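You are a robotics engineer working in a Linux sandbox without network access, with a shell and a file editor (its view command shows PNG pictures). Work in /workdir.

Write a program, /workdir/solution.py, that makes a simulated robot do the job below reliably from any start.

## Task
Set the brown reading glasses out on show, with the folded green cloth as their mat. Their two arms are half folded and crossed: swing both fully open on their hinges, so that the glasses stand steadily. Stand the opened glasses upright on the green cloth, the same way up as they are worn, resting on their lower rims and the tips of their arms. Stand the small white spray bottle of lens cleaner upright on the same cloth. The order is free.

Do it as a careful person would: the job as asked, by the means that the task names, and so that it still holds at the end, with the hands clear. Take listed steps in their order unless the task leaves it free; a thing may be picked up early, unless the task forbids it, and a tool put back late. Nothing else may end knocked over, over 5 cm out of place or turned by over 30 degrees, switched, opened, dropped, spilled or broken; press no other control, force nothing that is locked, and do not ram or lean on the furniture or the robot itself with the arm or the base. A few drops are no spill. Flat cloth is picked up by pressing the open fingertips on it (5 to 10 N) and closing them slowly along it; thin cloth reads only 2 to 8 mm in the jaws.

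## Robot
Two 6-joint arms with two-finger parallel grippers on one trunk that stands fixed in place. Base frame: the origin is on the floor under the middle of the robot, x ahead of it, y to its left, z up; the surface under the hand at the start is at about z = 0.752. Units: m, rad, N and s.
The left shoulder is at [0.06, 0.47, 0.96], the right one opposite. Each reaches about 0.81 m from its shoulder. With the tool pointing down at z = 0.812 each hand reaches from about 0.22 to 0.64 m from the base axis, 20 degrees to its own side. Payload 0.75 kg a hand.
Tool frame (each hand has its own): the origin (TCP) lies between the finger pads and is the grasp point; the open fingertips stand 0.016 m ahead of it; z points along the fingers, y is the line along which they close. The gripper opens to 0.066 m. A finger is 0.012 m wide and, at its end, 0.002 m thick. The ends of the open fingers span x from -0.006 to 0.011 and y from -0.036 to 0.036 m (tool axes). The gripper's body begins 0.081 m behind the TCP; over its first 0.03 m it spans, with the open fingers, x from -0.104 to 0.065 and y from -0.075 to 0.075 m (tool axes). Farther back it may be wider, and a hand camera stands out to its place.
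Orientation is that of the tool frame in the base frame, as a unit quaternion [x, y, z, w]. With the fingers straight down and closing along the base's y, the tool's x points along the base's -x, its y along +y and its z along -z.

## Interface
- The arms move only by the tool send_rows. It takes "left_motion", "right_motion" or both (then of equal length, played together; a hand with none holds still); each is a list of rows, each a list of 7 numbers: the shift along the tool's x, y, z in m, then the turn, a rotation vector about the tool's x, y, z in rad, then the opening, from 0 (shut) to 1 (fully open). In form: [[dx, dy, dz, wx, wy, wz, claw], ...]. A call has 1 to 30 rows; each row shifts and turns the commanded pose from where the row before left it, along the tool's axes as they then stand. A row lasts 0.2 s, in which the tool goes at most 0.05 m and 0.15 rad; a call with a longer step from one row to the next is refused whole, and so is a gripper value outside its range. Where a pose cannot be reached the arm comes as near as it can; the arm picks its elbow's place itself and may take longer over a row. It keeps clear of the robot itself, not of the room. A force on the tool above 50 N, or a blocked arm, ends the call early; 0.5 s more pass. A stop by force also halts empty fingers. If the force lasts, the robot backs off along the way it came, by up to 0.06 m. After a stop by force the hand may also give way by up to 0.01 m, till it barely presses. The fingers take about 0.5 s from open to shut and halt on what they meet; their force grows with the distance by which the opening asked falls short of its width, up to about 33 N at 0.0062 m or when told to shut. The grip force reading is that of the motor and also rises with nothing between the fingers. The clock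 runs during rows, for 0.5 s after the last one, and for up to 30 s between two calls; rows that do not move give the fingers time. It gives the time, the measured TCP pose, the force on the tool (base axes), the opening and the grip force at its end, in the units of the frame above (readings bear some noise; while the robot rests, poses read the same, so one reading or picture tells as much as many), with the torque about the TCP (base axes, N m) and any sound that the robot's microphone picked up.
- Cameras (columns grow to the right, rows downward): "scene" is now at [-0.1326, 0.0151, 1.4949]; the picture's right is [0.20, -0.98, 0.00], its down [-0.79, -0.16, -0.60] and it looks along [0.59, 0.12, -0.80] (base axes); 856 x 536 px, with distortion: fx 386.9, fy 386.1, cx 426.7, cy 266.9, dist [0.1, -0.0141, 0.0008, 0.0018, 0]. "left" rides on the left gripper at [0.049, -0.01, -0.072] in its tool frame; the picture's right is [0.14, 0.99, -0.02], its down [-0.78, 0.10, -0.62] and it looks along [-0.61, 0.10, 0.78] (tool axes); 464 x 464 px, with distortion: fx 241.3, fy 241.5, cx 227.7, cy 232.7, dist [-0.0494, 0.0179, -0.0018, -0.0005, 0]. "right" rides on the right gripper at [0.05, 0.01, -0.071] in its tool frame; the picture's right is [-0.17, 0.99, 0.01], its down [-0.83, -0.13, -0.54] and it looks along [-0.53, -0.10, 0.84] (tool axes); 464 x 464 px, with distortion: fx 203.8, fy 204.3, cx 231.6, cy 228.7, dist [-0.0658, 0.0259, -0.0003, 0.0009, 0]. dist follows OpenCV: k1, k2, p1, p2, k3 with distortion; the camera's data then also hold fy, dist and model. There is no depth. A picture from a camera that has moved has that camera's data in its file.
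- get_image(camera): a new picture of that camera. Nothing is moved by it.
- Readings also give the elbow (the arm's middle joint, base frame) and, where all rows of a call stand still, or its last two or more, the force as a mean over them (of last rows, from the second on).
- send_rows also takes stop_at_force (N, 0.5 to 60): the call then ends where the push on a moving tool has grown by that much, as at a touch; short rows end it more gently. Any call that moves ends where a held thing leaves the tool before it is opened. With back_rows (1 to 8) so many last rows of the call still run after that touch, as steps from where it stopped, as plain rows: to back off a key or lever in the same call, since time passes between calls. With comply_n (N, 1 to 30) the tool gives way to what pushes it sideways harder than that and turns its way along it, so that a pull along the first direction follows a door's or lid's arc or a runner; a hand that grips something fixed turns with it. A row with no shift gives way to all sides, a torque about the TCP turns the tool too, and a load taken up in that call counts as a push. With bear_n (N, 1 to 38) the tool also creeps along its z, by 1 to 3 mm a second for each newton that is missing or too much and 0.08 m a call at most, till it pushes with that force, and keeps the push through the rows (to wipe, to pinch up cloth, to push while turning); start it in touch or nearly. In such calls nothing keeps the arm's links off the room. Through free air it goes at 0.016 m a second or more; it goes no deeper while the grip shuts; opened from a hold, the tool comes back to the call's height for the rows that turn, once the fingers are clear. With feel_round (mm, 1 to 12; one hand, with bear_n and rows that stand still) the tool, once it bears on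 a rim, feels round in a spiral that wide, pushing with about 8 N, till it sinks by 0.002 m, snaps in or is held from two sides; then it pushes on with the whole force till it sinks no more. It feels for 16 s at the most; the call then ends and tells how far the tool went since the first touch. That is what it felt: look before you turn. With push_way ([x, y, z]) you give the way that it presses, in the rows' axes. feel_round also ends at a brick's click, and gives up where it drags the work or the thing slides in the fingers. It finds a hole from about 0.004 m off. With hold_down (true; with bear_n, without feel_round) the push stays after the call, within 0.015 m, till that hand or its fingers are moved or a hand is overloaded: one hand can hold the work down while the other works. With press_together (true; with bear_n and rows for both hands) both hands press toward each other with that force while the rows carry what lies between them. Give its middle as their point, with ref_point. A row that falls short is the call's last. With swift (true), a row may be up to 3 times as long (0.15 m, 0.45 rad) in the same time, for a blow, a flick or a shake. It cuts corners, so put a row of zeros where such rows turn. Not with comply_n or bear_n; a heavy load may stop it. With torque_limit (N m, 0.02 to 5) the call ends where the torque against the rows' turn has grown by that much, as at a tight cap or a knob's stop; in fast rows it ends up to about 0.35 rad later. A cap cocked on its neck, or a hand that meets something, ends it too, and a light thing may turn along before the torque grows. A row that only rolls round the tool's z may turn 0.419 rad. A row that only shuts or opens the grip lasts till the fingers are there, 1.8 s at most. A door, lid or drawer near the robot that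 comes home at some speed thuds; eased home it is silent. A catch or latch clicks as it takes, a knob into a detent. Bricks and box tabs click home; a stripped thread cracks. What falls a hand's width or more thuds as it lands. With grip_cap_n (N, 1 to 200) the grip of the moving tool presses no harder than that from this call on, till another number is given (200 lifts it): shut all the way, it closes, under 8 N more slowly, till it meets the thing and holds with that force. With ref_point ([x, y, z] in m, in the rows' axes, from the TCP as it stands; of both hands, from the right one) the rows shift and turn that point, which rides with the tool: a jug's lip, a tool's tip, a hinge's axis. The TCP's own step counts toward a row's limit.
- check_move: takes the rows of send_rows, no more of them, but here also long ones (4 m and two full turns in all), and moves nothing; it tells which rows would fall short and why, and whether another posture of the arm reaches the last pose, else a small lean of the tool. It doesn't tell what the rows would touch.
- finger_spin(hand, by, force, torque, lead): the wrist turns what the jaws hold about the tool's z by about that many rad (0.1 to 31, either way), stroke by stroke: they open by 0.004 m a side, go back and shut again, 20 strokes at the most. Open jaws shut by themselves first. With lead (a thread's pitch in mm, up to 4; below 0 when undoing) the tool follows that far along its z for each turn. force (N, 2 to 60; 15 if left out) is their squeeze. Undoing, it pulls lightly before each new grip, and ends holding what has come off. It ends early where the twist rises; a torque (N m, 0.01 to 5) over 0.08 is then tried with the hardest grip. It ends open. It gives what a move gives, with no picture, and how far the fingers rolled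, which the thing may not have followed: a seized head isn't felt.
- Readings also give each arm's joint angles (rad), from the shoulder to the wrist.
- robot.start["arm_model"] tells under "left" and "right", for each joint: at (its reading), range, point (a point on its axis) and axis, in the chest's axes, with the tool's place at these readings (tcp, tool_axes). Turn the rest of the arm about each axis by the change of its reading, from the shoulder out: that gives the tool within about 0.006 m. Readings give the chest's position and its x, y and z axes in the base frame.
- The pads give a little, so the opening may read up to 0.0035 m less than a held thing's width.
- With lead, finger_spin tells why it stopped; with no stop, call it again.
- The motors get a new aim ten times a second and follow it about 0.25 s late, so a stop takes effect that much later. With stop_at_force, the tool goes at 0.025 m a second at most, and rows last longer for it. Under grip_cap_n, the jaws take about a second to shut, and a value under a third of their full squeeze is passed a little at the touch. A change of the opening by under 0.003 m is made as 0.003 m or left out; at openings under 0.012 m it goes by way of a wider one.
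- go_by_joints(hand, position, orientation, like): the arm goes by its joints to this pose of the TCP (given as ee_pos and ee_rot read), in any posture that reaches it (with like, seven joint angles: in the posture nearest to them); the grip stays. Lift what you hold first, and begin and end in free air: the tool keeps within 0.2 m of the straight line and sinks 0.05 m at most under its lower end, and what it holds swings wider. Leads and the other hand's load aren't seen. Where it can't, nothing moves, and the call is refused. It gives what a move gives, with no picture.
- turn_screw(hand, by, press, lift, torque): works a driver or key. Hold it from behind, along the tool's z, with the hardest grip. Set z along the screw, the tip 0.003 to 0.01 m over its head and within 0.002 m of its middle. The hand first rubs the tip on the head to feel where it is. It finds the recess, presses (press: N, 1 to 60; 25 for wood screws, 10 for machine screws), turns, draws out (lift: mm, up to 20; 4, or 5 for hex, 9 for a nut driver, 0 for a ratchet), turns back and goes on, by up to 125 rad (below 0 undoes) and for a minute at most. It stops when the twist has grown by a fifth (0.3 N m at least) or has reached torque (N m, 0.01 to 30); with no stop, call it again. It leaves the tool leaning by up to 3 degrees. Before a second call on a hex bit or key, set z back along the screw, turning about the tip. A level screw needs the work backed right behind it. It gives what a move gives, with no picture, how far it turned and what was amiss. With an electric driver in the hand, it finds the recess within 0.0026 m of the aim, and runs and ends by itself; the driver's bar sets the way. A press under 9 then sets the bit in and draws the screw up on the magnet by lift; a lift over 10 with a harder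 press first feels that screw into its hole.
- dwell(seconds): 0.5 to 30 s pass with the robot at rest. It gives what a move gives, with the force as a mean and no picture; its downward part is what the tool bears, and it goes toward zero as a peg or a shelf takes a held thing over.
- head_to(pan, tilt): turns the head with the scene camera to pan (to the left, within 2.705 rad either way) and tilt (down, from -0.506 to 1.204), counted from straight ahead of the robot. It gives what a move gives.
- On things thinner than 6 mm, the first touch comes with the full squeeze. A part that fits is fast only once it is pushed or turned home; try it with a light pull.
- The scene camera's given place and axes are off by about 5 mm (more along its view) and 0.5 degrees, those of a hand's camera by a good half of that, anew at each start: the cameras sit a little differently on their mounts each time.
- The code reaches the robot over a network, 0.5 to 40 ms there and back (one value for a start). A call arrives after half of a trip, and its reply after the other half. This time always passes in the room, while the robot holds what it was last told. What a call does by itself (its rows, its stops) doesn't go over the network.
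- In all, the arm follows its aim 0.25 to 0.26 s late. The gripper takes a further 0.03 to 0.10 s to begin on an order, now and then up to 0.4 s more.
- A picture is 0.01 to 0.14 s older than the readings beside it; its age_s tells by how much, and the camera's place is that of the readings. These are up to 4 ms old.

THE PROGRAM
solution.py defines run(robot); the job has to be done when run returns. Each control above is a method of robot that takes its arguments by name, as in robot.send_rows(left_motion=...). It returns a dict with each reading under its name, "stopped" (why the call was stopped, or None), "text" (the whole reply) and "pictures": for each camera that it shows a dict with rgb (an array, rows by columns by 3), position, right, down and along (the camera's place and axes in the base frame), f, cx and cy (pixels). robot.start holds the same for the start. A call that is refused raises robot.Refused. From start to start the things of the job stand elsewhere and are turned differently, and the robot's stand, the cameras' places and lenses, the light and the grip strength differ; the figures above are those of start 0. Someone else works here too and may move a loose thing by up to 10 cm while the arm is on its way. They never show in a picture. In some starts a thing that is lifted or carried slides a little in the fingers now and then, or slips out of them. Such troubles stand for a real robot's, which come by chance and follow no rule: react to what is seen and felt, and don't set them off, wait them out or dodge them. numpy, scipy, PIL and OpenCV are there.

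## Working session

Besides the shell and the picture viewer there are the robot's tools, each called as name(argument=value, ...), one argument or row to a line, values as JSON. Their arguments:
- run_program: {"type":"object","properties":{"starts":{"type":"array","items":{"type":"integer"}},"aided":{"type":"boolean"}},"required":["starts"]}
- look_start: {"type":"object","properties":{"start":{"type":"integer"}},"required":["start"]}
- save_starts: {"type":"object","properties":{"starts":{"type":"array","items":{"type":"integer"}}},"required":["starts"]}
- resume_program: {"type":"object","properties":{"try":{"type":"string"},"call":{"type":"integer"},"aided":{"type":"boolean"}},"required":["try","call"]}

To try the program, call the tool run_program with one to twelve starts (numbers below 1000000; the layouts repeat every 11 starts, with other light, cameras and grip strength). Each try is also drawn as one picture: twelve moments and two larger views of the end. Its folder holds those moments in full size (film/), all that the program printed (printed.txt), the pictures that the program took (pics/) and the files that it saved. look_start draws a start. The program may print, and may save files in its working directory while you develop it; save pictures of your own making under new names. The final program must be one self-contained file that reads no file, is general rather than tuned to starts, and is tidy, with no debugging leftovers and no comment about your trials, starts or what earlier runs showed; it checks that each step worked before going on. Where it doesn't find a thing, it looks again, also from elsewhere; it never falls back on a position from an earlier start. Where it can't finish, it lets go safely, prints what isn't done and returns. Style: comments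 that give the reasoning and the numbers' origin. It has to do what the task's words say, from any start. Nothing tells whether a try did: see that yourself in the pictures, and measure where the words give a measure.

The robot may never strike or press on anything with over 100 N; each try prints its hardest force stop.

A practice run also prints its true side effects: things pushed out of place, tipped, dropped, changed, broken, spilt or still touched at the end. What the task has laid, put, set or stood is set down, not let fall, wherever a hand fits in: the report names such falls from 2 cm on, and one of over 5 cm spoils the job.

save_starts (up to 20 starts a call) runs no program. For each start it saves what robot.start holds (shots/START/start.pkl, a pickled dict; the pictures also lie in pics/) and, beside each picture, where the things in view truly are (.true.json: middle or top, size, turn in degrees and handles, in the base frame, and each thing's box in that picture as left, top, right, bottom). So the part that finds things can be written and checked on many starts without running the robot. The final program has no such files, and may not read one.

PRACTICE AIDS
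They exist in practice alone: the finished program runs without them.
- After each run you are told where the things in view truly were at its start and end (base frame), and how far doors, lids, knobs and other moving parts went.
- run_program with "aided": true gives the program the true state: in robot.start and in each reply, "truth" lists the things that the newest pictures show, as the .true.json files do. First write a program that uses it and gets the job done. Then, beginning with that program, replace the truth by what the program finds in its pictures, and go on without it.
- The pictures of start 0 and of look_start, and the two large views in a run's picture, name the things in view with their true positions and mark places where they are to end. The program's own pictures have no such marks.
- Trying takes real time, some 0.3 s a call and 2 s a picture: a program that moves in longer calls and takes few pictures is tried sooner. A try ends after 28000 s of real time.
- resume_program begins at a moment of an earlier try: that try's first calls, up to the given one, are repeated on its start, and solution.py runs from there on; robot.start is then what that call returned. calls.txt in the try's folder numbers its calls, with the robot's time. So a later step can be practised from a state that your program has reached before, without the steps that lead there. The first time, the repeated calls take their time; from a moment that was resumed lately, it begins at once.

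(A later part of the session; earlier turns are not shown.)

```bash
cd /workdir && cat dev/p6_job.py
```

```text
# ---------------------------------------------------------------- finding the things

# Out of the scene camera's way: high, near the own shoulder, fingers down.
PARKED = {"left": np.array([-0.25, -0.35, 1.75, 0, 1.55, 0]), "right": np.array([0.25, -0.35, 1.75, 0, 1.55, 0])}
THINGS = (CLOTH, GLASSES, BOTTLE)
# The distance at which each fills the picture above the fingers, and a slope of sight at which its height shows.
SIGHT = {CLOTH: (0.29, 55 * DEG), GLASSES: (0.24, 55 * DEG), BOTTLE: (0.23, 42 * DEG)}
SEARCH_SIGHT = (0.3, 55 * DEG)


class Lookout:
    """Finds the things with the scene camera, and measures them with the hands' cameras."""

    def __init__(self, arms, planner):
        self.arms, self.belief, self.planner = arms, arms.belief, planner
        self.lost = set(THINGS)

    def travel(self, hand, pose, opening=None):
        self.arms.play(hand, self.planner.swing(hand, pose, max(self.arms.gaps[hand], opening or 0)), opening)

    def park(self, *hands):
        for hand in hands:
            if abs(self.arms.true_joints(hand) - PARKED[hand]).max() > 0.15:
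                self.travel(hand, tool_at(hand, PARKED[hand]))

    def view_of(self, target, sight, hands=HANDS, prefer=None, shun=()):
        """A picture of a point, by whichever of these hands has the best view; None if none has any."""
        if len(hands) > 1:
            hands = sorted(hands, key=lambda hand: np.linalg.norm(target - SHOULDER[hand]))
        for hand in hands:
            if len(hands) > 1:
                self.park(OTHER[hand])
            cost, pose = self.planner.viewpoint(hand, target, *sight, prefer, shun)
            if np.isfinite(cost):
                self.travel(hand, pose, FULL_GAP)
                return self.arms.picture(hand)
        return None

    def middle(self, shape):
        return apply(self.planner.pose(shape), shape.MIDDLE * self.planner.size(shape))

    def see(self, shape, view, share=0.25):
        """Fit a thing where it is expected, and learn from it if at least this share of it is in plain sight."""
        fit = self.belief.match(shape, view)
        if not fit.is_plain(share) or fit.surprise > 5.5 or (shape in self.lost and fit.likeness < 0.4):
            return None
        self.belief.accept(shape, view, fit)
        return fit

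    def glimpse(self, shape, hand):
        """Whether a hand's camera shows a thing between its own fingers. From so near, nothing can be measured."""
        return self.belief.match(shape, self.arms.picture(hand)).support() > 0.27

    def look(self, shape, hands=HANDS, prefer=None):
        """Measure a thing from close by, from another side if the first picture does not show it."""
        tried = []
        for _ in range(2):
            view = self.view_of(self.middle(shape), SIGHT[shape], hands, prefer, tried)
            if view is None:
                break
            if shape is CLOTH and shape in self.lost:
                self.turn_cloth(view)
            fit = self.see(shape, view, 0.2 if shape.name in self.belief.holder else 0.5)
            if fit and all(fit.share_seen(part) > 0.4 for part in (GLASSES.SIDES if shape is GLASSES else ())):
                return view
            tried.append(self.belief.eye(view)[:3, 3])
        self.lose(shape)

    def lose(self, shape):
        self.lost.add(shape)
        raise Setback(f"the {shape.name}: not where expected")

    def turn_cloth(self, view):
        """From afar the cloth's four sides look alike; settle which is which."""
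        index, merits = self.belief.at["cloth"][3], []
        self.belief.loosen("cloth", [0.002, 0.002, 0, 1.5 * DEG, 0, 0, 0.01])
        for _ in range(4):
            merits.append(self.belief.match(CLOTH, view).support())
            self.belief.x[index] += np.pi / 2
        self.belief.x[index] += np.pi / 2 * np.argmax(merits)

    def footing(self, shape, inside):
        """Height over the desk mat, its uncertainty and that of the tilt, for a thing whose points lie so far inside the cloth."""
        if shape is CLOTH or np.max(inside) < -0.02:
            return (-0.0017 if shape is CLOTH else -0.0005), 0.001, 0.5 * DEG  # the bare wood is 2 mm under the mat
        top = self.belief["cloth"][2] + CLOTH.TOP * self.planner.size(CLOTH) - self.planner.desk
        return (top, 0.002, 3 * DEG) if np.min(inside) > 0 else (top / 2, top / 2, 5 * DEG)

    def rest(self, shape):
        """Tell the filter that a thing rests on the desk or the cloth."""
        state, at = self.belief[shape.name], self.belief.at
        inside = 0 if shape is CLOTH else self.planner.on_cloth(apply(state_pose(state), shape.balls(state)[:, :3]))
        height, give, tilt = self.footing(shape, inside)
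        lying = state[5] > 1
        resting = [height + lying * BOTTLE.RADIUS * state[6], 0, lying * np.pi / 2]
        self.belief.learn_zero(lambda x: x[at[shape.name][[2, 4, 5]]] - resting - [x[at["desk"][0]], 0, 0], [give, tilt, tilt])

    def search(self, shape, view, around=None):
        """Fits of a thing anywhere on the desk, or near a point; the best first."""
        belief, eye = self.belief, self.belief.eye(view)
        step = SEARCH_STEP * (0.4 if shape is BOTTLE else 1)  # the bottle is narrow
        places = np.mgrid[0.2:0.85:step, -0.6:0.7:step, 0:1].reshape(3, -1).T + UP * self.planner.desk
        height, give, tilt = 0.0, 0.001, 0.01
        if around is not None:
            places = places[np.linalg.norm(places[:, :2] - around[:2], axis=1) < 0.15]
            height, give, _ = self.footing(shape, 0 if shape is CLOTH else self.planner.on_cloth(places))
            tilt = 0.06  # a hand's camera may still be that far off
        like, sizes = np.r_[np.zeros(6), shape.EXTRA], shape.SIZES
        sigma = np.r_[0.008, 0.008, give, 0.1, tilt, tilt, np.array(shape.EXTRA_SIGMA) / 2]
        matcher = Matcher(shape, view, eye, places)
        fits = []
        if shape.name in belief:
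            like[6:], sizes = belief[shape.name][6:], [self.planner.size(shape)]
            sigma[6:] = np.maximum(sigma[6:] / 2, belief.sigma(shape.name)[6:])
            for yaw in np.arange(0, 360, 15) * DEG if shape is BOTTLE else ():  # it may have fallen over
                lying = like + [0, 0, 0, yaw, 0, np.pi / 2, 0]
                fits += matcher.search(places + UP * (height + BOTTLE.RADIUS * like[6]), lying, sizes, 1, sigma, 2)
        fits += matcher.search(places + UP * height, like, sizes, shape.YAWS, sigma, 24)
        return sorted(fits, key=lambda fit: -fit.merit())

    def adopt(self, shape, view, fit):
        """Believe a thing to rest where a search has found it."""
        belief, name = self.belief, shape.name
        if name not in belief:
            belief.reset(name, np.r_[fit.state[:6], shape.EXTRA], np.r_[np.ones(6), shape.EXTRA_SIGMA])
            # Desk and things are scaled together, the things by some percent more.
            belief.learn_zero(lambda x: x[belief.at[name][6]] / shape.EXTRA[0] - x[belief.at["desk"]] / 0.754,
                              [0.07 if shape is GLASSES else 0.03])
        belief.reset(name, fit.state[:6], [0.1, 0.1, 0.1, 0.3, 0.3, 0.3], slice(6))
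        self.rest(shape)
        belief.accept(shape, view, fit)

    def scene_fits(self, shape, pan):
        """A scene picture, and the best fits in it at three different places."""
        self.park(*HANDS)
        self.arms.turn_head(pan, 0.87)  # this tilt centres the desk
        view, fits = self.arms.picture("scene"), []
        for fit in self.search(shape, view):
            if fit.merit() > 0.4 and all(np.linalg.norm(fit.state[:2] - other.state[:2]) > 0.025 for other in fits):
                fits.append(fit)
        return view, fits[:3]

    def leads(self, shape):
        """Pictures and fits that may show a lost thing, the likeliest first."""
        def from_close(places):
            for place in places:
                place = np.r_[place[:2], self.planner.desk]
                view = self.view_of(place, SEARCH_SIGHT)
                for fit in self.search(shape, view, place)[:1] if view else ():
                    if fit.is_plain(0.4) and fit.likeness > 0.4:
                        yield view, fit

        if shape.name in self.belief:
            yield from from_close([self.middle(shape)])
        for pan in (0.0, 0.4):
            view, fits = self.scene_fits(shape, pan)
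            yield from ((view, fit) for fit in fits)
        yield from from_close([fit.state for fit in fits] + list(grid_of((0.33, 0.53), (0.1, 0.3, 0.5, -0.1, -0.3))))

    def find(self, shape):
        """Follow the leads until a close look bears one out."""
        if shape is GLASSES and shape.name in self.belief:  # what moved them may have moved their arms too
            self.belief.reset(shape.name, self.belief[shape.name][7:], 12 * DEG, slice(7, 9))
        for view, fit in self.leads(shape):
            before = self.belief.copy()
            self.adopt(shape, view, fit)
            try:
                self.look(shape)
            except Setback:
                self.belief.restore(before)
                continue
            self.lost.discard(shape)
            if shape is not CLOTH:
                self.planner.found_at.setdefault(shape, self.middle(shape)[:2])
            return True
        return False


# ---------------------------------------------------------------- the job

FULLY_OPEN = 2.5 * DEG  # a fold is measured to about 0.7 degrees
GRIP_FORCE = 15  # N: holds the bridge against a push on an arm, and does not crush frame or bottle
# Along and about the tool's axes: what a held thing usually yields between two looks, and what if it slides.
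CREEP = np.array([0.0015, 0.001, 0.0015, 0.025, 0.05, 0.025])
SLIDE = np.array([0.006, 0.002, 0.006, 0.1, 0.25, 0.1])


class Job:
    def __init__(self, robot):
        self.arms = Arms(robot)
        self.belief = self.arms.belief
        self.planner = Planner(self.arms)
        self.lookout = Lookout(self.arms, self.planner)
        self.spare_yaws = itertools.cycle(np.array([90, 45, 135, 0]) * DEG)  # another each time, lest a dead end repeat

    # ------------------------------------------------------------ how things stand

    def folded_arms(self, limit):
        """The arms that are not yet open. The less folded one lies on top of the other, so it comes first."""
        folds = self.belief["glasses"][7:]
        return [int(i) + 1 for i in np.argsort(folds) if folds[i] > limit]

    def stands_on_cloth(self, shape):
        pose = self.planner.pose(shape)
        return (shape.name not in self.belief.holder and pose[2, 2] > np.cos(8 * DEG)
                and self.planner.margin(shape, pose) > 0)

    def undone(self):
        if self.lookout.lost:
            return [f"the {shape.name} could not be found" for shape in THINGS if shape in self.lookout.lost]
        checks = ((not self.folded_arms(2 * FULLY_OPEN), "the glasses are not fully open"),
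                  (self.stands_on_cloth(GLASSES), "the glasses do not stand on the cloth"),
                  (self.stands_on_cloth(BOTTLE), "the bottle does not stand on the cloth"))
        return [words for done, words in checks if not done]

    def measure_hold(self, shape, hand, prefer=None):
        """See with the free hand's camera how a thing sits in the other hand; gives the picture."""
        self.belief.slip(shape.name, SLIDE / 2)
        return self.lookout.look(shape, [OTHER[hand]], prefer)

    def check_hold(self, shape, hand):
        """The bottle shows in the jaws' opening; the bridge is too thin for that and has to be seen."""
        if not (self.lookout.glimpse(shape, hand) if shape is GLASSES
                else abs(self.arms.gaps[hand] - HELD_GAP[shape] * self.planner.size(shape)) < 0.005):
            self.measure_hold(shape, hand)

    # ------------------------------------------------------------ picking up and setting down

    def pick_up(self, shape, part=None):
        arms, planner, lookout = self.arms, self.planner, self.lookout
        hand, hold = planner.choose_grasp(shape, part)
        lookout.park(OTHER[hand])
        lookout.look(shape, [hand], prefer=planner.pose(shape) @ hold)
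        # Each look on the way in shows whether someone has moved the thing. In doubt, back out and look again.
        standoff = 0.07 if shape is GLASSES else 0.095
        lookout.travel(hand, backed(planner.pose(shape) @ hold, standoff), FULL_GAP)
        for again in (False, True):
            if not lookout.see(shape, arms.picture(hand)):
                lookout.lose(shape)
            arms.straight(hand, backed(planner.pose(shape) @ hold, 0.045), opening=OPEN_GAP[shape])
            arms.straight(hand, planner.pose(shape) @ hold, 0.012, within=0.0015)
            if again or lookout.glimpse(shape, hand):
                break
            arms.straight(hand, backed(arms.true_tool(hand), standoff))
            arms.grip(hand, [FULL_GAP])
        self.clamp(shape, hand)
        arms.follow(hand, planner.lift(shape, hand, planner.hold_of(shape, hand))[1])
        self.check_hold(shape, hand)
        return hand

    def clamp(self, shape, hand):
        """Shut the fingers gently on a thing; the pads centre it and square it up."""
        arms, belief = self.arms, self.belief
        arms.grip(hand, [*np.linspace(OPEN_GAP[shape], HELD_GAP[shape] + 0.006, 4), 0, 0, 0, 0], grip_cap_n=GRIP_FORCE)
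        belief.hand_over(shape.name, arms, hand)
        belief.slip(shape.name, [0.0015, 0.004, 0.0015, 0.15, 0.04, 0.15])
        points, to_tool = shape.PINCHED * self.planner.size(shape), inverse(arms.tools[hand])
        belief.learn_zero(lambda x: apply(to_tool @ state_pose(x[belief.at[shape.name]]), points)[:, 1],
                          [0.0007] * len(points))

    def release(self, shape, hand):
        self.belief.hand_over(shape.name, self.arms, None)
        self.belief.loosen(shape.name, [0.003, 0.003, 0.005, 0.04, 0.05, 0.05])
        self.arms.grip(hand, [self.arms.opening[hand]] * 4, grip_cap_n=1.5)  # let it settle while the pads guide it
        self.arms.grip(hand, np.minimum(self.arms.gaps[hand] + np.array([0.004, 0.008, 0.012, 0.02, 0.03]), FULL_GAP))

    def withdraw(self, hand):
        """Back a low hand out along its fingers."""
        tool = self.arms.true_tool(hand)
        if tool[2, 3] < self.planner.desk + 0.13:
            way = np.array(line(tool, backed(tool, 0.09), 0.015))
            self.arms.follow(hand, way[np.minimum.accumulate(self.arms.room(hand, way)) > -0.15])

    def put_down(self, shape, hand, goal, bed_in=False):
        arms, tool = self.arms, goal @ self.planner.hold_of(shape, hand)
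        above = shifted(tool, UP * max((arms.true_tool(hand) - tool)[2, 3], 0.015))
        arms.straight(hand, above)
        arms.straight(hand, shifted(tool, UP * 0.013), 0.008, within=0.0015)
        if bed_in:
            pressed, tool = shifted(tool, -UP * PRESS_DEPTH), shifted(tool, -UP * BED_DEPTH)
            arms.follow(hand, line(arms.true_tool(hand), pressed, 0.004) + [pressed] * 6 + line(pressed, tool, 0.003))
        arms.straight(hand, tool, 0.004, within=0.0015 if bed_in else None)
        if (arms.true_tool(hand) - tool)[2, 3] > 0.008:
            raise Setback(f"the {shape.name} could not be lowered")
        self.release(shape, hand)
        self.lookout.rest(shape)
        self.withdraw(hand)
        self.lookout.see(CLOTH, self.lookout.look(shape, [hand]), 0.4)

    def set_aside(self, shape, hand):
        """Set a held thing on the bare desk, where it can be taken with a better hold or by the other hand."""
        self.lookout.park(OTHER[hand])
        chart, index = self.planner.to_spare_place(shape, hand, next(self.spare_yaws))
        self.arms.follow(hand, chart.way_to(index))
        self.measure_hold(shape, hand)
        self.put_down(shape, hand, self.planner.levelled(chart.poses[index], chart.hold, -0.002))

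    def stand_on_cloth(self, shape, hand):
        planner, lookout = self.planner, self.lookout
        lookout.park(OTHER[hand])
        cost, chart, index = planner.to_cloth(shape, hand, planner.hold_of(shape, hand), planner.pose(shape))
        if not np.isfinite(cost):
            self.set_aside(shape, hand)
            return
        self.arms.follow(hand, chart.way_to(index))
        lookout.see(CLOTH, self.measure_hold(shape, hand), 0.4) or lookout.look(CLOTH, [OTHER[hand]])
        self.put_down(shape, hand, planner.goals(shape)[0][index], bed_in=shape is BOTTLE)

    # ------------------------------------------------------------ opening the glasses

    def open_arm(self, part, holder, beyond):
        """Swing an arm of the held glasses open with the other hand's shut fingers; False if there is no way to."""
        arms, planner, lookout, pusher = self.arms, self.planner, self.lookout, OTHER[holder]
        cost, chart, index, axes, length = planner.to_push(part, holder, planner.hold_of(GLASSES, holder), planner.pose(GLASSES))
        if not np.isfinite(cost):
            return False

        def path():
            return planner.pose(GLASSES) @ planner.push_path(part, axes, length, beyond)

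        way = chart.way_to(index)
        if ball_gap(arm_balls(holder, way, 0.0), planner.arm_now(pusher)).min() < 0.025:
            lookout.park(pusher)
        arms.follow(holder, way)
        self.measure_hold(GLASSES, holder, prefer=path()[0])
        lookout.travel(pusher, path()[0], 0.0)
        self.belief.slip("glasses", CREEP / 2)
        lookout.see(GLASSES, arms.picture(pusher)) or lookout.lose(GLASSES)
        _, inside, *arc, off, above = path()
        arms.straight(pusher, backed(inside, 0.03), within=0.003)
        arms.straight(pusher, inside, 0.01)
        arms.follow(pusher, [pose for a, b in zip([inside] + arc, arc) for pose in line(a, b, 0.006)])
        arms.straight(pusher, arc[-1], within=0.0015)
        arms.follow(pusher, line(arc[-1], off, 0.006) + line(off, above))
        # The arm may now stand anywhere between its old fold and the stop.
        fold = self.belief["glasses"][6 + part]
        self.belief.reset("glasses", fold / 4, fold / 3 + 3 * DEG, 6 + part)
        self.belief.loosen("glasses", [0] * 7 + [0.04, 0.04])
        self.measure_hold(GLASSES, holder)
        return True

    def set_out_glasses(self):
        folded = self.folded_arms(FULLY_OPEN)
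        holder = self.pick_up(GLASSES, folded[0] if folded else None)
        for part in folded:
            # Past the stop, the pads and the soft wrist give way; push farther only if that was not enough.
            for beyond in (0.003, 0.006):
                if part in self.folded_arms(FULLY_OPEN) and not self.open_arm(part, holder, beyond):
                    break
            if part in self.folded_arms(2 * FULLY_OPEN):
                self.set_aside(GLASSES, holder)
                return
        self.stand_on_cloth(GLASSES, holder)

    # ------------------------------------------------------------ the whole

    def free_hands(self):
        """After a setback: get both hands empty and clear, without letting anything fall."""
        holders = {self.belief.holder[s.name][0]: s for s in THINGS if s.name in self.belief.holder}
        for hand in HANDS:
            if hand not in holders:
                self.withdraw(hand)
        for hand, shape in holders.items():
            try:
                self.lookout.lost.discard(shape)
                self.belief.slip(shape.name, SLIDE)
                self.measure_hold(shape, hand)
                self.set_aside(shape, hand)
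            except Setback:
                self.lookout.lost.add(shape)
                if shape.name in self.belief.holder:
                    self.let_go(shape, hand)

    def let_go(self, shape, hand):
        """Open a hand, first lowering it if anything may still be between its fingers."""
        if self.arms.gaps[hand] > 0.001:
            drop = self.planner.pose(shape)[2, 3] - self.planner.desk - CLOTH.TOP
            self.arms.straight(hand, shifted(self.arms.true_tool(hand), -UP * max(drop, 0)), 0.006)
        self.release(shape, hand)
        self.withdraw(hand)

    def next_step(self):
        """Do the next thing that is not done; True when nothing is left that can be done."""
        for shape in THINGS:
            if shape in self.lookout.lost and not self.lookout.find(shape):
                return True
        if self.folded_arms(2 * FULLY_OPEN) or not self.stands_on_cloth(GLASSES):
            # The glasses need the whole cloth; the bottle then goes between their arms.
            if self.planner.on_cloth(self.lookout.middle(BOTTLE)) > -0.04:
                self.set_aside(BOTTLE, self.pick_up(BOTTLE))
            else:
                self.set_out_glasses()
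        elif not self.stands_on_cloth(BOTTLE):
            self.stand_on_cloth(BOTTLE, self.pick_up(BOTTLE))
        else:
            self.belief.loosen("glasses", np.r_[CREEP, 0, 0.05, 0.05])
            view = self.lookout.look(GLASSES)
            for shape in (CLOTH, BOTTLE):
                self.lookout.see(shape, view, 0.4) or self.lookout.look(shape)
            return not self.undone()
        return False

    def run(self):
        upset = False
        for _ in range(24):
            try:
                if upset:
                    self.free_hands()
                upset = False
                if self.next_step():
                    break
            except Setback as setback:
                print("Setback:", setback)
                upset = True
        try:
            for shape in THINGS:
                if shape.name in self.belief.holder:
                    self.let_go(shape, self.belief.holder[shape.name][0])
            self.free_hands()
            self.lookout.park(*HANDS)
        except Setback as setback:
            print("The hands could not be parked:", setback)
        print("Not done: " + "; ".join(self.undone()) if self.undone() else "Done.")


def run(robot):
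    Job(robot).run()
```

```bash
cd /workdir && cat dev/p4_arms.py dev/p5_plan.py
```

```text
# ---------------------------------------------------------------- moving

class Setback(Exception):
    """A step did not work out; the job looks at how things stand and goes on from there."""


# Friction leaves each joint short of its command by about this much (from the readings).
DEAD_BAND = np.array([0.003, 0.0125, 0.007, 0.003, 0.005, 0.003])


class Arms:
    """Moves the hands to true poses, making up for the believed offsets and for friction."""

    def __init__(self, robot):
        self.robot = robot
        self.read(robot.start)
        self.belief = Belief(self.joints)
        self.lead = {hand: np.zeros(6) for hand in HANDS}  # command less reading, by joint
        self.opening = {hand: FULL_GAP for hand in HANDS}

    def read(self, reply):
        self.reply = reply
        self.tools = {h: pose_of(reply[h + "_ee_pos"], Rotation.from_quat(reply[h + "_ee_rot"]).as_matrix())
                      for h in HANDS}
        self.joints = {h: np.delete(reply[h + "_joint angles"], 2) * JOINT_SIGNS[h] for h in HANDS}
        self.gaps = {h: reply[h + "_finger_gap"] for h in HANDS}

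    def true_joints(self, hand):
        return self.belief.true_joints(hand, self.joints[hand])

    def true_tool(self, hand):
        return self.belief.correction(hand, self.joints[hand]) @ self.tools[hand]

    def room(self, hand, poses):
        """The joints' room at true poses; below 0 they can't be taken."""
        return joint_room(joints_for(hand, poses) - self.belief[hand][:6])

    def picture(self, camera):
        picture = self.robot.get_image(camera=camera)["pictures"][camera]
        view = View(camera, picture, self.joints, self.tools, self.gaps)
        self.belief.begin(view)
        return view

    def turn_head(self, pan, tilt):
        self.read(self.robot.head_to(pan=pan, tilt=tilt))

    def send(self, hand, rows, **options):
        for first in range(0, len(rows), 30):
            try:
                self.read(self.robot.send_rows(**{hand + "_motion": rows[first:first + 30]}, **options))
            except self.robot.Refused as refusal:
                raise Setback(f"a move was refused: {refusal}") from refusal
            if self.reply["stopped"]:
                self.lead[hand] = np.zeros(6)
                raise Setback(f"the {hand} hand was stopped: {self.reply['stopped']}")

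    def play(self, hand, path, opening=None):
        """Go through these true joint angles, each joint's command leading it by its dead band."""
        if opening is not None:
            self.opening[hand] = opening
        resting, lead = joints_for(hand, self.tools[hand]), self.lead[hand]
        command, rows = tool_at(hand, resting + lead), []
        for true in path:
            q = 2 * true - self.belief.true_joints(hand, true)
            moves = abs(q - resting) > 0.002
            lead, resting = np.where(moves, DEAD_BAND * np.sign(q - resting), lead), np.where(moves, q, resting)
            for pose in line(command, tool_at(hand, resting + lead), 0.048, 0.145):
                step = inverse(command) @ pose
                rows.append([*step[:3, 3].tolist(), *vector_of(step[:3, :3]).tolist(), self.opening[hand] / FULL_GAP])
                command = pose
        self.lead[hand] = lead
        self.send(hand, rows)
        miss = inverse(self.tools[hand]) @ command
        if np.linalg.norm(miss[:3, 3]) > 0.04 or np.linalg.norm(vector_of(miss[:3, :3])) > 0.2:
            raise Setback(f"the {hand} hand fell short of its aim")

    def follow(self, hand, poses, opening=None):
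        self.play(hand, joints_for(hand, poses), opening)

    def straight(self, hand, pose, step=0.015, opening=None, within=None):
        """Go straight to a pose; with `within`, correct until the fingers are that near to it."""
        self.follow(hand, line(self.true_tool(hand), pose, step), opening)
        for _ in range(3 if within else 0):
            if np.linalg.norm((self.true_tool(hand) - pose)[:3, 3]) > within:
                self.follow(hand, [pose, pose])

    def grip(self, hand, openings, **options):
        """Take the fingers through these openings, one to a row."""
        self.opening[hand] = float(openings[-1])
        self.send(hand, [[0.0] * 6 + [float(gap) / FULL_GAP] for gap in openings], **options)



# ---------------------------------------------------------------- planning
# Choices are weighed by costs: 0 is ideal, 1 is a real drawback, infinite is ruled out.

CAMERA_IN_TOOL = np.array([0.05, 0.0, -0.072])
CLEAR_SIGHT = unit([-0.24, 0, 1])  # from the camera, midway between the picture's edge and the fingertips
CARRY_HEIGHT = 0.035  # of a thing's foot over the desk: over the cloth, with room for the arms' errors
OVER_GLASSES = 0.072  # the same, to pass over the glasses on the cloth
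# The cloth's loose layers give way under one side of the bottle and tip it. Pressed in with some 10 N,
# they pack into a firm bed, a little under the cloth's top. Both depths are of the hand's command.
PRESS_DEPTH, BED_DEPTH = 0.0145, 0.0025
REGRASP = 2.5  # the cost of having to set a thing down and take it anew
HELD_GAP = {GLASSES: 0.004, BOTTLE: 2 * BOTTLE.RADIUS}
OPEN_GAP = {GLASSES: 0.026, BOTTLE: FULL_GAP}


def in_order(costs):
    """Indices of the finite costs, the least first."""
    costs = np.asarray(costs)
    return [i for i in np.argsort(costs) if np.isfinite(costs[i])]


def penalty(room, wanted, least=0.0):
    """0 where there is the wanted room, rising to 1 at the least that will do, infinite below that."""
    return np.where(room < least, np.inf, np.clip((wanted - room) / (wanted - least), 0, None) ** 2)


def grid_of(*values):
    return np.array(list(itertools.product(*values)))


def level_poses(x, y, z, yaw):
    poses = np.tile(np.eye(4), (len(yaw), 1, 1))
    poses[:, 0, 3], poses[:, 1, 3], poses[:, 2, 3] = x, y, z
    poses[:, :3, :3] = Rotation.from_rotvec(np.outer(yaw, UP)).as_matrix()
    return poses


def block_gap(balls, *outside):
    """The least distance of balls from a block, given how far their centres lie outside each of its faces."""
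    outside = np.array(outside)
    return (np.linalg.norm(np.maximum(outside, 0), axis=0) + np.minimum(outside.max(axis=0), 0)
            - balls[..., 3]).min(axis=-1)


class Chart:
    """The cheapest ways on which a hand can carry a thing level, over a grid of places and yaws.

    `poses` begins with the goals that were asked for and ends with the start."""
    STEP, TURN = 0.03, 15 * DEG

    def __init__(self, planner, shape, hand, hold, start, goals=(), height=CARRY_HEIGHT):
        self.hand, self.hold = hand, hold
        self.strain_at = lambda poses: planner.strain(shape, hand, hold, poses)
        x, y, yaw = grid_of(np.arange(0.21, 0.8, self.STEP), np.arange(-0.72, 0.73, self.STEP),
                            np.arange(0, 2 * np.pi - 0.01, self.TURN)).T
        grid = level_poses(x, y, planner.desk + height, yaw)
        self.poses = np.array([*goals, *grid[planner.arms.room(hand, grid @ hold) > 0], start])
        self.strain = self.strain_at(self.poses)
        self.strain[-1] = min(self.strain[-1], 2)
        # In these measures, neighbours on the grid lie 1 apart.
        spots = np.column_stack([self.poses[:, :2, 3] / self.STEP, self.poses[:, :2, 0] / self.TURN])
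        a, b = cKDTree(spots).query_pairs(1.75, output_type="ndarray").T
        joints = joints_for(hand, self.poses @ hold)
        swing = abs(joints[a] - joints[b]).max(axis=1)
        effort = 0.02 * (np.linalg.norm(spots[a] - spots[b], axis=1) + swing) * (1 + 2 * (self.strain[a] + self.strain[b]))
        good = np.isfinite(effort) & (swing < 0.7)  # more than that is a flip of the wrist
        graph = csr_matrix((effort[good] + 1e-9, (a[good], b[good])), shape=(len(spots),) * 2)
        way, self.before = dijkstra(graph, directed=False, indices=len(spots) - 1, return_predecessors=True)
        self.costs = way + self.strain

    def way_to(self, index):
        """Tool poses from the start to this one of the poses, with corners cut where that does no harm."""
        nodes = [index]
        while self.before[nodes[0]] >= 0:
            nodes.insert(0, self.before[nodes[0]])
        way = [self.poses[-1]]
        while len(nodes) > 1:
            for ahead in range(len(nodes) - 1, 0, -1):
                leg = np.array(line(self.poses[nodes[0]], self.poses[nodes[ahead]], 0.018, 0.09))
                swing = abs(np.diff(joints_for(self.hand, [way[-1], *leg] @ self.hold), axis=0)).max()
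                if swing < 0.3 and self.strain_at(leg).max() < self.strain[nodes[:ahead + 1]].max() + 0.05:
                    break
            way, nodes = [*way, *leg], nodes[ahead:]
        return way @ self.hold


class Planner:
    """Chooses poses and ways from what is believed; it moves nothing."""

    def __init__(self, arms):
        self.arms, self.belief = arms, arms.belief
        self.found_at = {}  # where glasses and bottle stood first: the desk is free round these places

    @property
    def desk(self):
        return self.belief["desk"][0]

    def pose(self, shape):
        return self.belief.pose(shape.name, self.arms)

    def size(self, shape):
        return self.belief[shape.name][6]

    def hold_of(self, shape, hand):
        """The tool's pose in the axes of the thing it holds."""
        return inverse(self.pose(shape)) @ self.arms.true_tool(hand)

    # ------------------------------------------------------------ keeping clear

    def thing_balls(self, but=None):
        return np.vstack([np.zeros((0, 4))] + [moved_balls(self.pose(s), s.balls(self.belief[s.name]))
                                               for s in (GLASSES, BOTTLE) if s is not but and s.name in self.belief])

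    def arm_wire(self, part):
        """Points (as balls) along an arm of the glasses as it is folded now, in the glasses' axes."""
        state, lengths = self.belief["glasses"], np.linspace(0, 1, 20)
        wire = GLASSES.bent(state[None], GLASSES.arm_points(part, lengths), np.full(len(lengths), part))[0]
        return np.column_stack([wire * state[6], 0 * lengths])

    def arm_now(self, hand):
        return arm_balls(hand, self.arms.true_tool(hand), self.arms.gaps[hand])

    def clearance(self, balls, obstacles):
        """The least distance of an arm's balls from the robot's plate, the desk and other balls."""
        x, _, z, radius = np.moveaxis(balls, -1, 0)
        desk = (z - radius - self.desk - 0.005)[..., FINGER_BALLS:].min(axis=-1)
        return np.min([block_gap(balls, x - PLATFORM_EDGE, z - PLATFORM_TOP), desk, ball_gap(balls, obstacles)], axis=0)

    def crowding(self, balls):
        """The cost of nearing the crowded part of the desk.

        Behind the things and off to their sides stand cases and gadgets up to 0.1 high,
        and a shelf overhangs from 0.22 up."""
        x, y, z, _ = np.moveaxis(balls, -1, 0)
        places = np.array(list(self.found_at.values()) or [[0.5, 0.0]])
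        far, middle = places.mean(axis=0)
        aside = np.ptp(places[:, 1]) / 2 + 0.19 - abs(y - middle)
        gap = np.min([block_gap(balls, far + 0.1 - x, z - self.desk - 0.09),
                      block_gap(balls, far - 0.13 - x, aside, z - self.desk - 0.1),
                      block_gap(balls, far + 0.06 - x, self.desk + 0.22 - z)], axis=0)
        return (np.clip(0.025 - gap, 0, None) / 0.025) ** 2

    def hazard(self, hand, poses, gap, obstacles, wanted=0.03, least=0.005):
        balls = arm_balls(hand, poses, gap)
        return (penalty(self.arms.room(hand, poses), 0.12) + penalty(self.clearance(balls, obstacles), wanted, least)
                + self.crowding(balls))

    def strain(self, shape, hand, hold, poses):
        """What speaks against holding a thing at these poses."""
        obstacles, balls = self.thing_balls(but=shape), moved_balls(poses, shape.balls(self.belief[shape.name]))
        plate = block_gap(balls, balls[..., 0] - PLATFORM_EDGE)
        return (self.hazard(hand, poses @ hold, HELD_GAP[shape] + 0.02, obstacles) + self.crowding(balls)
                + penalty(np.minimum(ball_gap(balls, obstacles), plate), 0.035, 0.008))

    def swing(self, hand, pose, gap):
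        """Joint angles that take an empty hand to a pose, arching as high as it takes to stay clear."""
        start, end = self.arms.true_joints(hand), joints_for(hand, pose)
        obstacles = np.vstack([self.thing_balls(), self.arm_now(OTHER[hand])])
        ways = []
        for first, last, aside in itertools.product((0, 0.12, 0.25, 0.45), (0, 0.12, 0.25, 0.45), (0, 0.3)):
            inward = aside * JOINT_SIGNS[hand][0]  # away from the shelf
            corners = [start, start + [inward, -first, 0, 0, 0, 0], end + [inward, -last, 0, 0, 0, 0], end]
            corners[1:3] = np.clip(corners[1:3], np.minimum(JOINT_LOW, start), np.maximum(JOINT_HIGH, start))
            path = np.vstack([np.linspace(a, b, int(np.linalg.norm((b - a) * [1.8, 1.8, 1.3, 1, 1, 1]) / 0.13) + 2)[1:]
                              for a, b in zip(corners, corners[1:])])
            balls = arm_balls(hand, [tool_at(hand, q) for q in path], gap)
            risk = (np.clip(0.05 - self.clearance(balls, obstacles), 0, None) / 0.02) ** 2 + self.crowding(balls)
            ways.append((risk.max() + 0.1 * risk.sum() + 0.3 * (first + last + 2 * aside), path))
        return min(ways, key=lambda way: way[0])[1]

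    def viewpoint(self, hand, target, distance, slope, prefer=None, shun=()):
        """Cost and pose of a hand for a look at a point: near the pose `prefer`, away from the places `shun`."""
        way = heading(target - SHOULDER[hand])
        grid = grid_of((-0.8, -0.4, 0, 0.4, 0.8), (0.1, 0.3, 0.5, 0.7, 0.9), np.arange(-2.5, 2.6, 0.5), (1, 1.25, 1.6))
        poses = np.array([pose_of(target, leaning(way + turn, lean, roll))
                          @ pose_of(-CAMERA_IN_TOOL - CLEAR_SIGHT * distance * farther)
                          for turn, lean, roll, farther in grid])
        prefer = self.arms.true_tool(hand) if prefer is None else prefer
        other = self.arm_now(OTHER[hand])
        eyes = poses[:, :3, :3] @ CAMERA_IN_TOOL + poses[:, :3, 3]
        sight = np.stack([np.column_stack([target + t * (eyes - target), np.zeros(len(eyes))]) for t in (0.4, 0.6)], axis=1)
        hazard = self.hazard(hand, poses, FULL_GAP, np.vstack([self.thing_balls(), other]), 0.06, 0.025)
        costs = (np.where(hazard < 4, 2 * hazard, np.inf)
                 + np.clip(self.desk + 0.14 - poses[:, 2, 3], 0, None) / 0.02  # over a bottle, wherever it stands
                 + np.clip(0.04 - ball_gap(sight, other), 0, None) / 0.02
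                 + 3 * (grid[:, 3] - 1) + 4 * abs(unit(eyes - target)[:, 2] - np.sin(slope))
                 + 0.3 * abs(joints_for(hand, poses) - joints_for(hand, prefer)).sum(axis=1))
        for place in shun:
            costs += np.clip(0.12 - np.linalg.norm(eyes - place, axis=1), 0, None) / 0.02
        return costs.min(), poses[costs.argmin()]

    # ------------------------------------------------------------ places

    def on_cloth(self, points):
        """How far points lie inside the edge of the cloth's top layer."""
        corners = CLOTH.TOP_LAYER * self.size(CLOTH)
        inward = unit(np.roll(corners, -1, axis=0) - corners)[:, ::-1] * [1, -1]
        return (apply(inverse(self.pose(CLOTH)), points)[..., :2] @ inward.T - (corners * inward).sum(axis=1)).min(axis=-1)

    def margin(self, shape, poses):
        """How far all that a thing stands on lies inside the cloth's edge."""
        feet = moved_balls(poses, shape.FEET * self.size(shape))
        return (self.on_cloth(feet[..., :3]) - feet[..., 3]).min(axis=-1)

    def goals(self, shape):
        """Poses at which the thing could stand on the cloth, and their costs."""
        cloth = self.pose(CLOTH)
        x, y, z = cloth[:3, 3] + UP * CLOTH.TOP * self.size(CLOTH)
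        yaws = heading(cloth[:3, 0]) + np.arange(0, 360, 5) * DEG
        if shape is GLASSES:
            # Opened, they are nearly as long as the cloth, so each yaw has one best place.
            dx, dy = grid_of(*[np.linspace(-0.021, 0.021, 29)] * 2).T
            poses = np.array([level_poses(x + dx, y + dy, z, np.full(len(dx), yaw)) for yaw in yaws])
            poses = poses @ pose_of(-GLASSES.FEET[:, :3].mean(axis=0) * self.size(shape))
            margins = self.margin(shape, poses)
            return poses[np.arange(len(yaws)), margins.argmax(axis=1)], (margins.max() - margins.max(axis=1)) / 0.002
        dx, dy, yaws = grid_of(*[np.linspace(-0.03, 0.03, 5)] * 2, yaws[::3]).T
        poses = level_poses(x + dx, y + dy, z, yaws)
        apart = ball_gap(moved_balls(poses, shape.balls(self.belief[shape.name])), self.thing_balls(but=shape))
        return poses, penalty(np.minimum(self.margin(shape, poses), apart), 0.05, 0.012)

    def landing(self, shape, hand, tools):
        """What speaks against setting a thing down with the hand at these poses, and backing out."""
        obstacles = self.thing_balls(but=shape)
        return np.maximum(self.hazard(hand, tools, OPEN_GAP[shape], obstacles, least=0.008),
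                          np.minimum(self.hazard(hand, backed(tools, 0.06), OPEN_GAP[shape], obstacles), 2))

    def to_cloth(self, shape, hand, hold, start):
        """Cost, chart and goal's index for taking a held thing to above its place on the cloth."""
        goals, costs = self.goals(shape)
        costs = (np.where(costs < REGRASP, costs, np.inf)
                 + self.landing(shape, hand, shifted(goals, -UP * PRESS_DEPTH * (shape is BOTTLE)) @ hold))
        plans = []
        for height in (CARRY_HEIGHT, OVER_GLASSES) if shape is BOTTLE else (CARRY_HEIGHT,):
            chart = Chart(self, shape, hand, hold, start, shifted(goals, UP * (height - CLOTH.TOP)), height)
            total = costs + chart.costs[:len(goals)] + (height - CARRY_HEIGHT) / 0.05
            plans.append((total.min(), chart, total.argmin()))
        return min(plans, key=lambda plan: plan[0])

    def to_spare_place(self, shape, hand, yaw):
        """Chart and index of a bare place on the desk, as near as may be to where both hands reach well."""
        chart = Chart(self, shape, hand, self.hold_of(shape, hand), self.pose(shape))
        balls = moved_balls(chart.poses, shape.balls(self.belief[shape.name]))
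        off_cloth = -(self.on_cloth(balls[..., :3]) + balls[..., 3]).max(axis=1)
        down = shifted(chart.poses, -UP * CARRY_HEIGHT) @ chart.hold
        costs = (chart.costs + np.clip((0.03 if shape is GLASSES else 0.09) - off_cloth, 0, None) / 0.005
                 + np.minimum(self.landing(shape, hand, down), 20)
                 + np.linalg.norm((chart.poses[:, :2, 3] - [0.35, 0]) * [1.5, 1], axis=1) / 0.08
                 + abs(np.sin(heading(chart.poses[:, :3, 0].T) - yaw)))
        return chart, costs.argmin()

    # ------------------------------------------------------------ grasps

    def grasps(self, shape, to_open):
        """Families of like holds (tool poses in the thing's axes), each with the holds' costs."""
        size = self.size(shape)
        if shape is GLASSES:
            # Across the bridge. Leaning out of the lenses' plane tips the glasses. Leaning within
            # it is harmless, and makes room for the other hand if an arm is to be opened.
            across, arms = np.arange(-16, 21, 4), np.vstack([self.arm_wire(part) for part in GLASSES.SIDES])
            for along, roll in itertools.product((-46, -36, -18, 0, 18, 36, 46), (0, np.pi)):
                holds = np.array([pose_of(GLASSES.BRIDGE * size, rot_x(a * DEG) @ leaning(0, along * DEG, roll))
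                                  for a in across])
                room = ball_gap(hand_balls(holds, OPEN_GAP[shape]), arms)
                yield holds, (((abs(along) - 38 * to_open) / 38) ** 2 + abs(across / 10) ** 1.5
                              + np.minimum(penalty(room, 0.018, 0.012), 10)
                              + max(along * np.cos(roll) / 55, 0) ** 2)  # on the underside the camera nears the hinge
            return
        # Round the upper body, above the centre of mass and below the pump, with the jaws level.
        # A bottle that lies can only be taken from its upper side.
        up = self.pose(shape)[2, :3]
        ways, rolls = (np.arange(0, 360, 15) * DEG, [0]) if up[2] > 0.7 else ([heading(-up)], [0, np.pi])
        for lean, roll in itertools.product((15, 30, 45, 60), rolls):
            yield (np.array([pose_of(UP * 0.045 * size + 0.004 * up, leaning(way, lean * DEG, roll)) for way in ways]),
                   np.full(len(ways), ((lean - 30) / 30) ** 2))

    def levelled(self, pose, hold, height):
        """The pose of a grasped thing once it is turned upright about the fingers, at this height."""
        tool, axis = pose @ hold, pose[:3, 2]
        turn = rot_of(unit(np.cross(axis, UP)) * np.arccos(np.clip(axis[2], -1, 1)))
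        pose = pose_of(tool[:3, 3], turn @ tool[:3, :3]) @ inverse(hold)
        return shifted(pose, UP * (self.desk + height - pose[2, 3]))

    def lift(self, shape, hand, hold):
        """Cost and tool poses of raising a thing upright; one that lies may have to be swung round for that."""
        pose, obstacles = self.pose(shape), self.thing_balls(but=shape)
        if pose[2, 2] > 0.7:
            ways = [[shifted(pose @ hold, UP * 0.012), self.levelled(pose, hold, CARRY_HEIGHT) @ hold]]
        else:
            raised, upright = shifted(pose @ hold, UP * 0.08), self.levelled(pose, hold, OVER_GLASSES)
            inward = unit(SHOULDER[hand] - pose[:3, 3]) * [1, 1, 0]
            ways = [line(pose @ hold, raised)
                    + line(raised, shifted(upright, inward * pull) @ pose_of(rot=rot_z(turn * DEG)) @ hold)
                    for pull, turn in grid_of((0, 0.06, 0.12, 0.18), range(-150, 151, 30))]
        return min(((self.hazard(hand, way, HELD_GAP[shape], obstacles, least=0).max() + 0.01 * len(way), way)
                    for way in ways), key=lambda choice: choice[0])

    def choose_grasp(self, shape, part=None):
        """The hand and hold that serve best for all that follows; `part` is an arm to be opened first."""
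        pose, obstacles = self.pose(shape), self.thing_balls(but=shape)
        choices = []
        for hand in HANDS:
            for holds, costs in self.grasps(shape, part is not None):
                costs = costs + np.max([self.hazard(hand, poses, OPEN_GAP[shape], obstacles) for poses in (
                    pose @ holds, backed(pose @ holds, 0.07), shifted(pose @ holds, UP * CARRY_HEIGHT))], axis=0)
                choices.append((costs.min(), hand, holds[costs.argmin()]))
        best, least = None, np.inf
        for cost, hand, hold in sorted(choices, key=lambda choice: choice[0])[:10]:
            if cost < least:
                strain, way = self.lift(shape, hand, hold)
                cost, start = cost + min(strain, 10) / 2, way[-1] @ inverse(hold)
            if cost < least:
                cost += min(self.to_cloth(shape, hand, hold, start)[0], REGRASP / 2 if part else REGRASP)
            if cost < least and part:
                cost += min(self.to_push(part, hand, hold, start)[0], 3 * REGRASP)
            if cost < least:
                best, least = (hand, hold), cost
        if best is None:
            raise Setback(f"no hand reaches the {shape.name}")
        return best

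    # ------------------------------------------------------------ opening an arm of the glasses

    def push_path(self, part, axes, length, beyond):
        """Poses, in the glasses' axes, of shut fingers that open an arm by pushing at this length from its hinge.

        They are: above the arms, down inside this one, five round the hinge to the stop and
        `beyond` (m) farther, off the arm again, and above. `axes` may hold many tool orientations."""
        state, side = self.belief["glasses"], GLASSES.SIDES[part]
        size, fold = state[6], max(state[6 + part], 0)
        hinge = (GLASSES.HINGE * [side, 1, 1] - UP * np.interp(length, *GLASSES.ARM[:, ::2].T)) * size
        # Where the fingers' four outer edges cross the level of the TCP, which is that of the arm.
        corners = np.vstack([c[1::2] for c in finger_corners(0.0)]) @ np.swapaxes(axes, -1, -2)
        tips, roots = corners[..., [0, 1, 4, 5], :], corners[..., [2, 3, 6, 7], :]
        section = tips + (roots - tips) * np.clip(tips[..., 2:] / (tips - roots)[..., 2:], 0, 1)

        def inside(angle, distance):
            outward, along = rot_z(side * angle)[:, 0] * side, rot_z(side * angle)[:, 1]
            poses = np.tile(np.eye(4), axes.shape[:-2] + (1, 1))
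            poses[..., :3, :3] = axes
            poses[..., :3, 3] = (hinge + along * length * size
                                 - outward * ((section @ outward).max(axis=-1, keepdims=True) + distance))
            return poses

        arc = [inside(fold * (1 - t), -beyond * t) for t in np.linspace(0, 1, 5)]
        poses = [inside(fold, 0.007), *arc, inside(0, 0.012)]
        return np.stack([backed(poses[0], 0.055), *poses, backed(poses[-1], 0.055)], axis=-3)

    def pushes(self, part, hold):
        """The pushes that keep best clear of the holding hand and the other arm: key poses, lengths and costs."""
        axes = np.array([leaning(*angles) for angles in grid_of(range(-195, 16, 15), (30, 38, 45, 52), range(0, 360, 15)) * DEG])
        lengths = np.array([0.5, 0.57, 0.65, 0.74])  # beyond these the arm curves down
        paths = np.concatenate([self.push_path(part, axes, length, 0.004)[:, [0, 1, 4, 6, 8]] for length in lengths])
        lengths, balls = np.repeat(lengths, len(axes)), hand_balls(paths[:, 1:4], 0.0)
        costs = (3 * penalty(ball_gap(balls, hand_balls(hold, HELD_GAP[GLASSES])).min(axis=1), 0.035, 0.008)
                 + 2 * penalty(ball_gap(balls[:, :, :FINGER_BALLS], self.arm_wire(3 - part)).min(axis=1), 0.012, 0.001)
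                 + 2 * (1 + paths[:, 0, 2, 2]) + lengths.max() - lengths)  # steep fingers and a long lever
        best = in_order(costs)[:120]
        return paths[best], lengths[best], costs[best]

    def to_push(self, part, holder, hold, start):
        """Cost, chart and index of where to hold the glasses, and the other hand's axes and length for the push."""
        pusher, chart = OTHER[holder], Chart(self, GLASSES, holder, hold, start)
        paths, lengths, costs = self.pushes(part, hold)
        best = (np.inf, chart, None, None, None)
        between_hands = np.where(abs(chart.poses[:, 1, 3]) < 0.2, chart.costs, np.inf)
        for index in in_order(between_hands) if len(paths) else []:
            if chart.costs[index] + costs[0] > best[0]:
                break
            poses = chart.poses[index] @ paths
            totals = chart.costs[index] + costs + penalty(self.arms.room(pusher, poses).min(axis=1), 0.22, 0.05)
            for i in in_order(totals)[:2]:
                if totals[i] < best[0] and np.ptp(joints_for(pusher, poses[i]), axis=0).max() < 1.2:
                    obstacles = np.vstack([self.thing_balls(but=GLASSES),
                                           arm_balls(holder, chart.poses[index] @ hold, HELD_GAP[GLASSES])[-6:]])
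                    total = totals[i] + self.hazard(pusher, poses[i], 0.0, obstacles).max()
                    if total < best[0]:
                        best = (total, chart, index, paths[i, 0, :3, :3], lengths[i])
        return best
```

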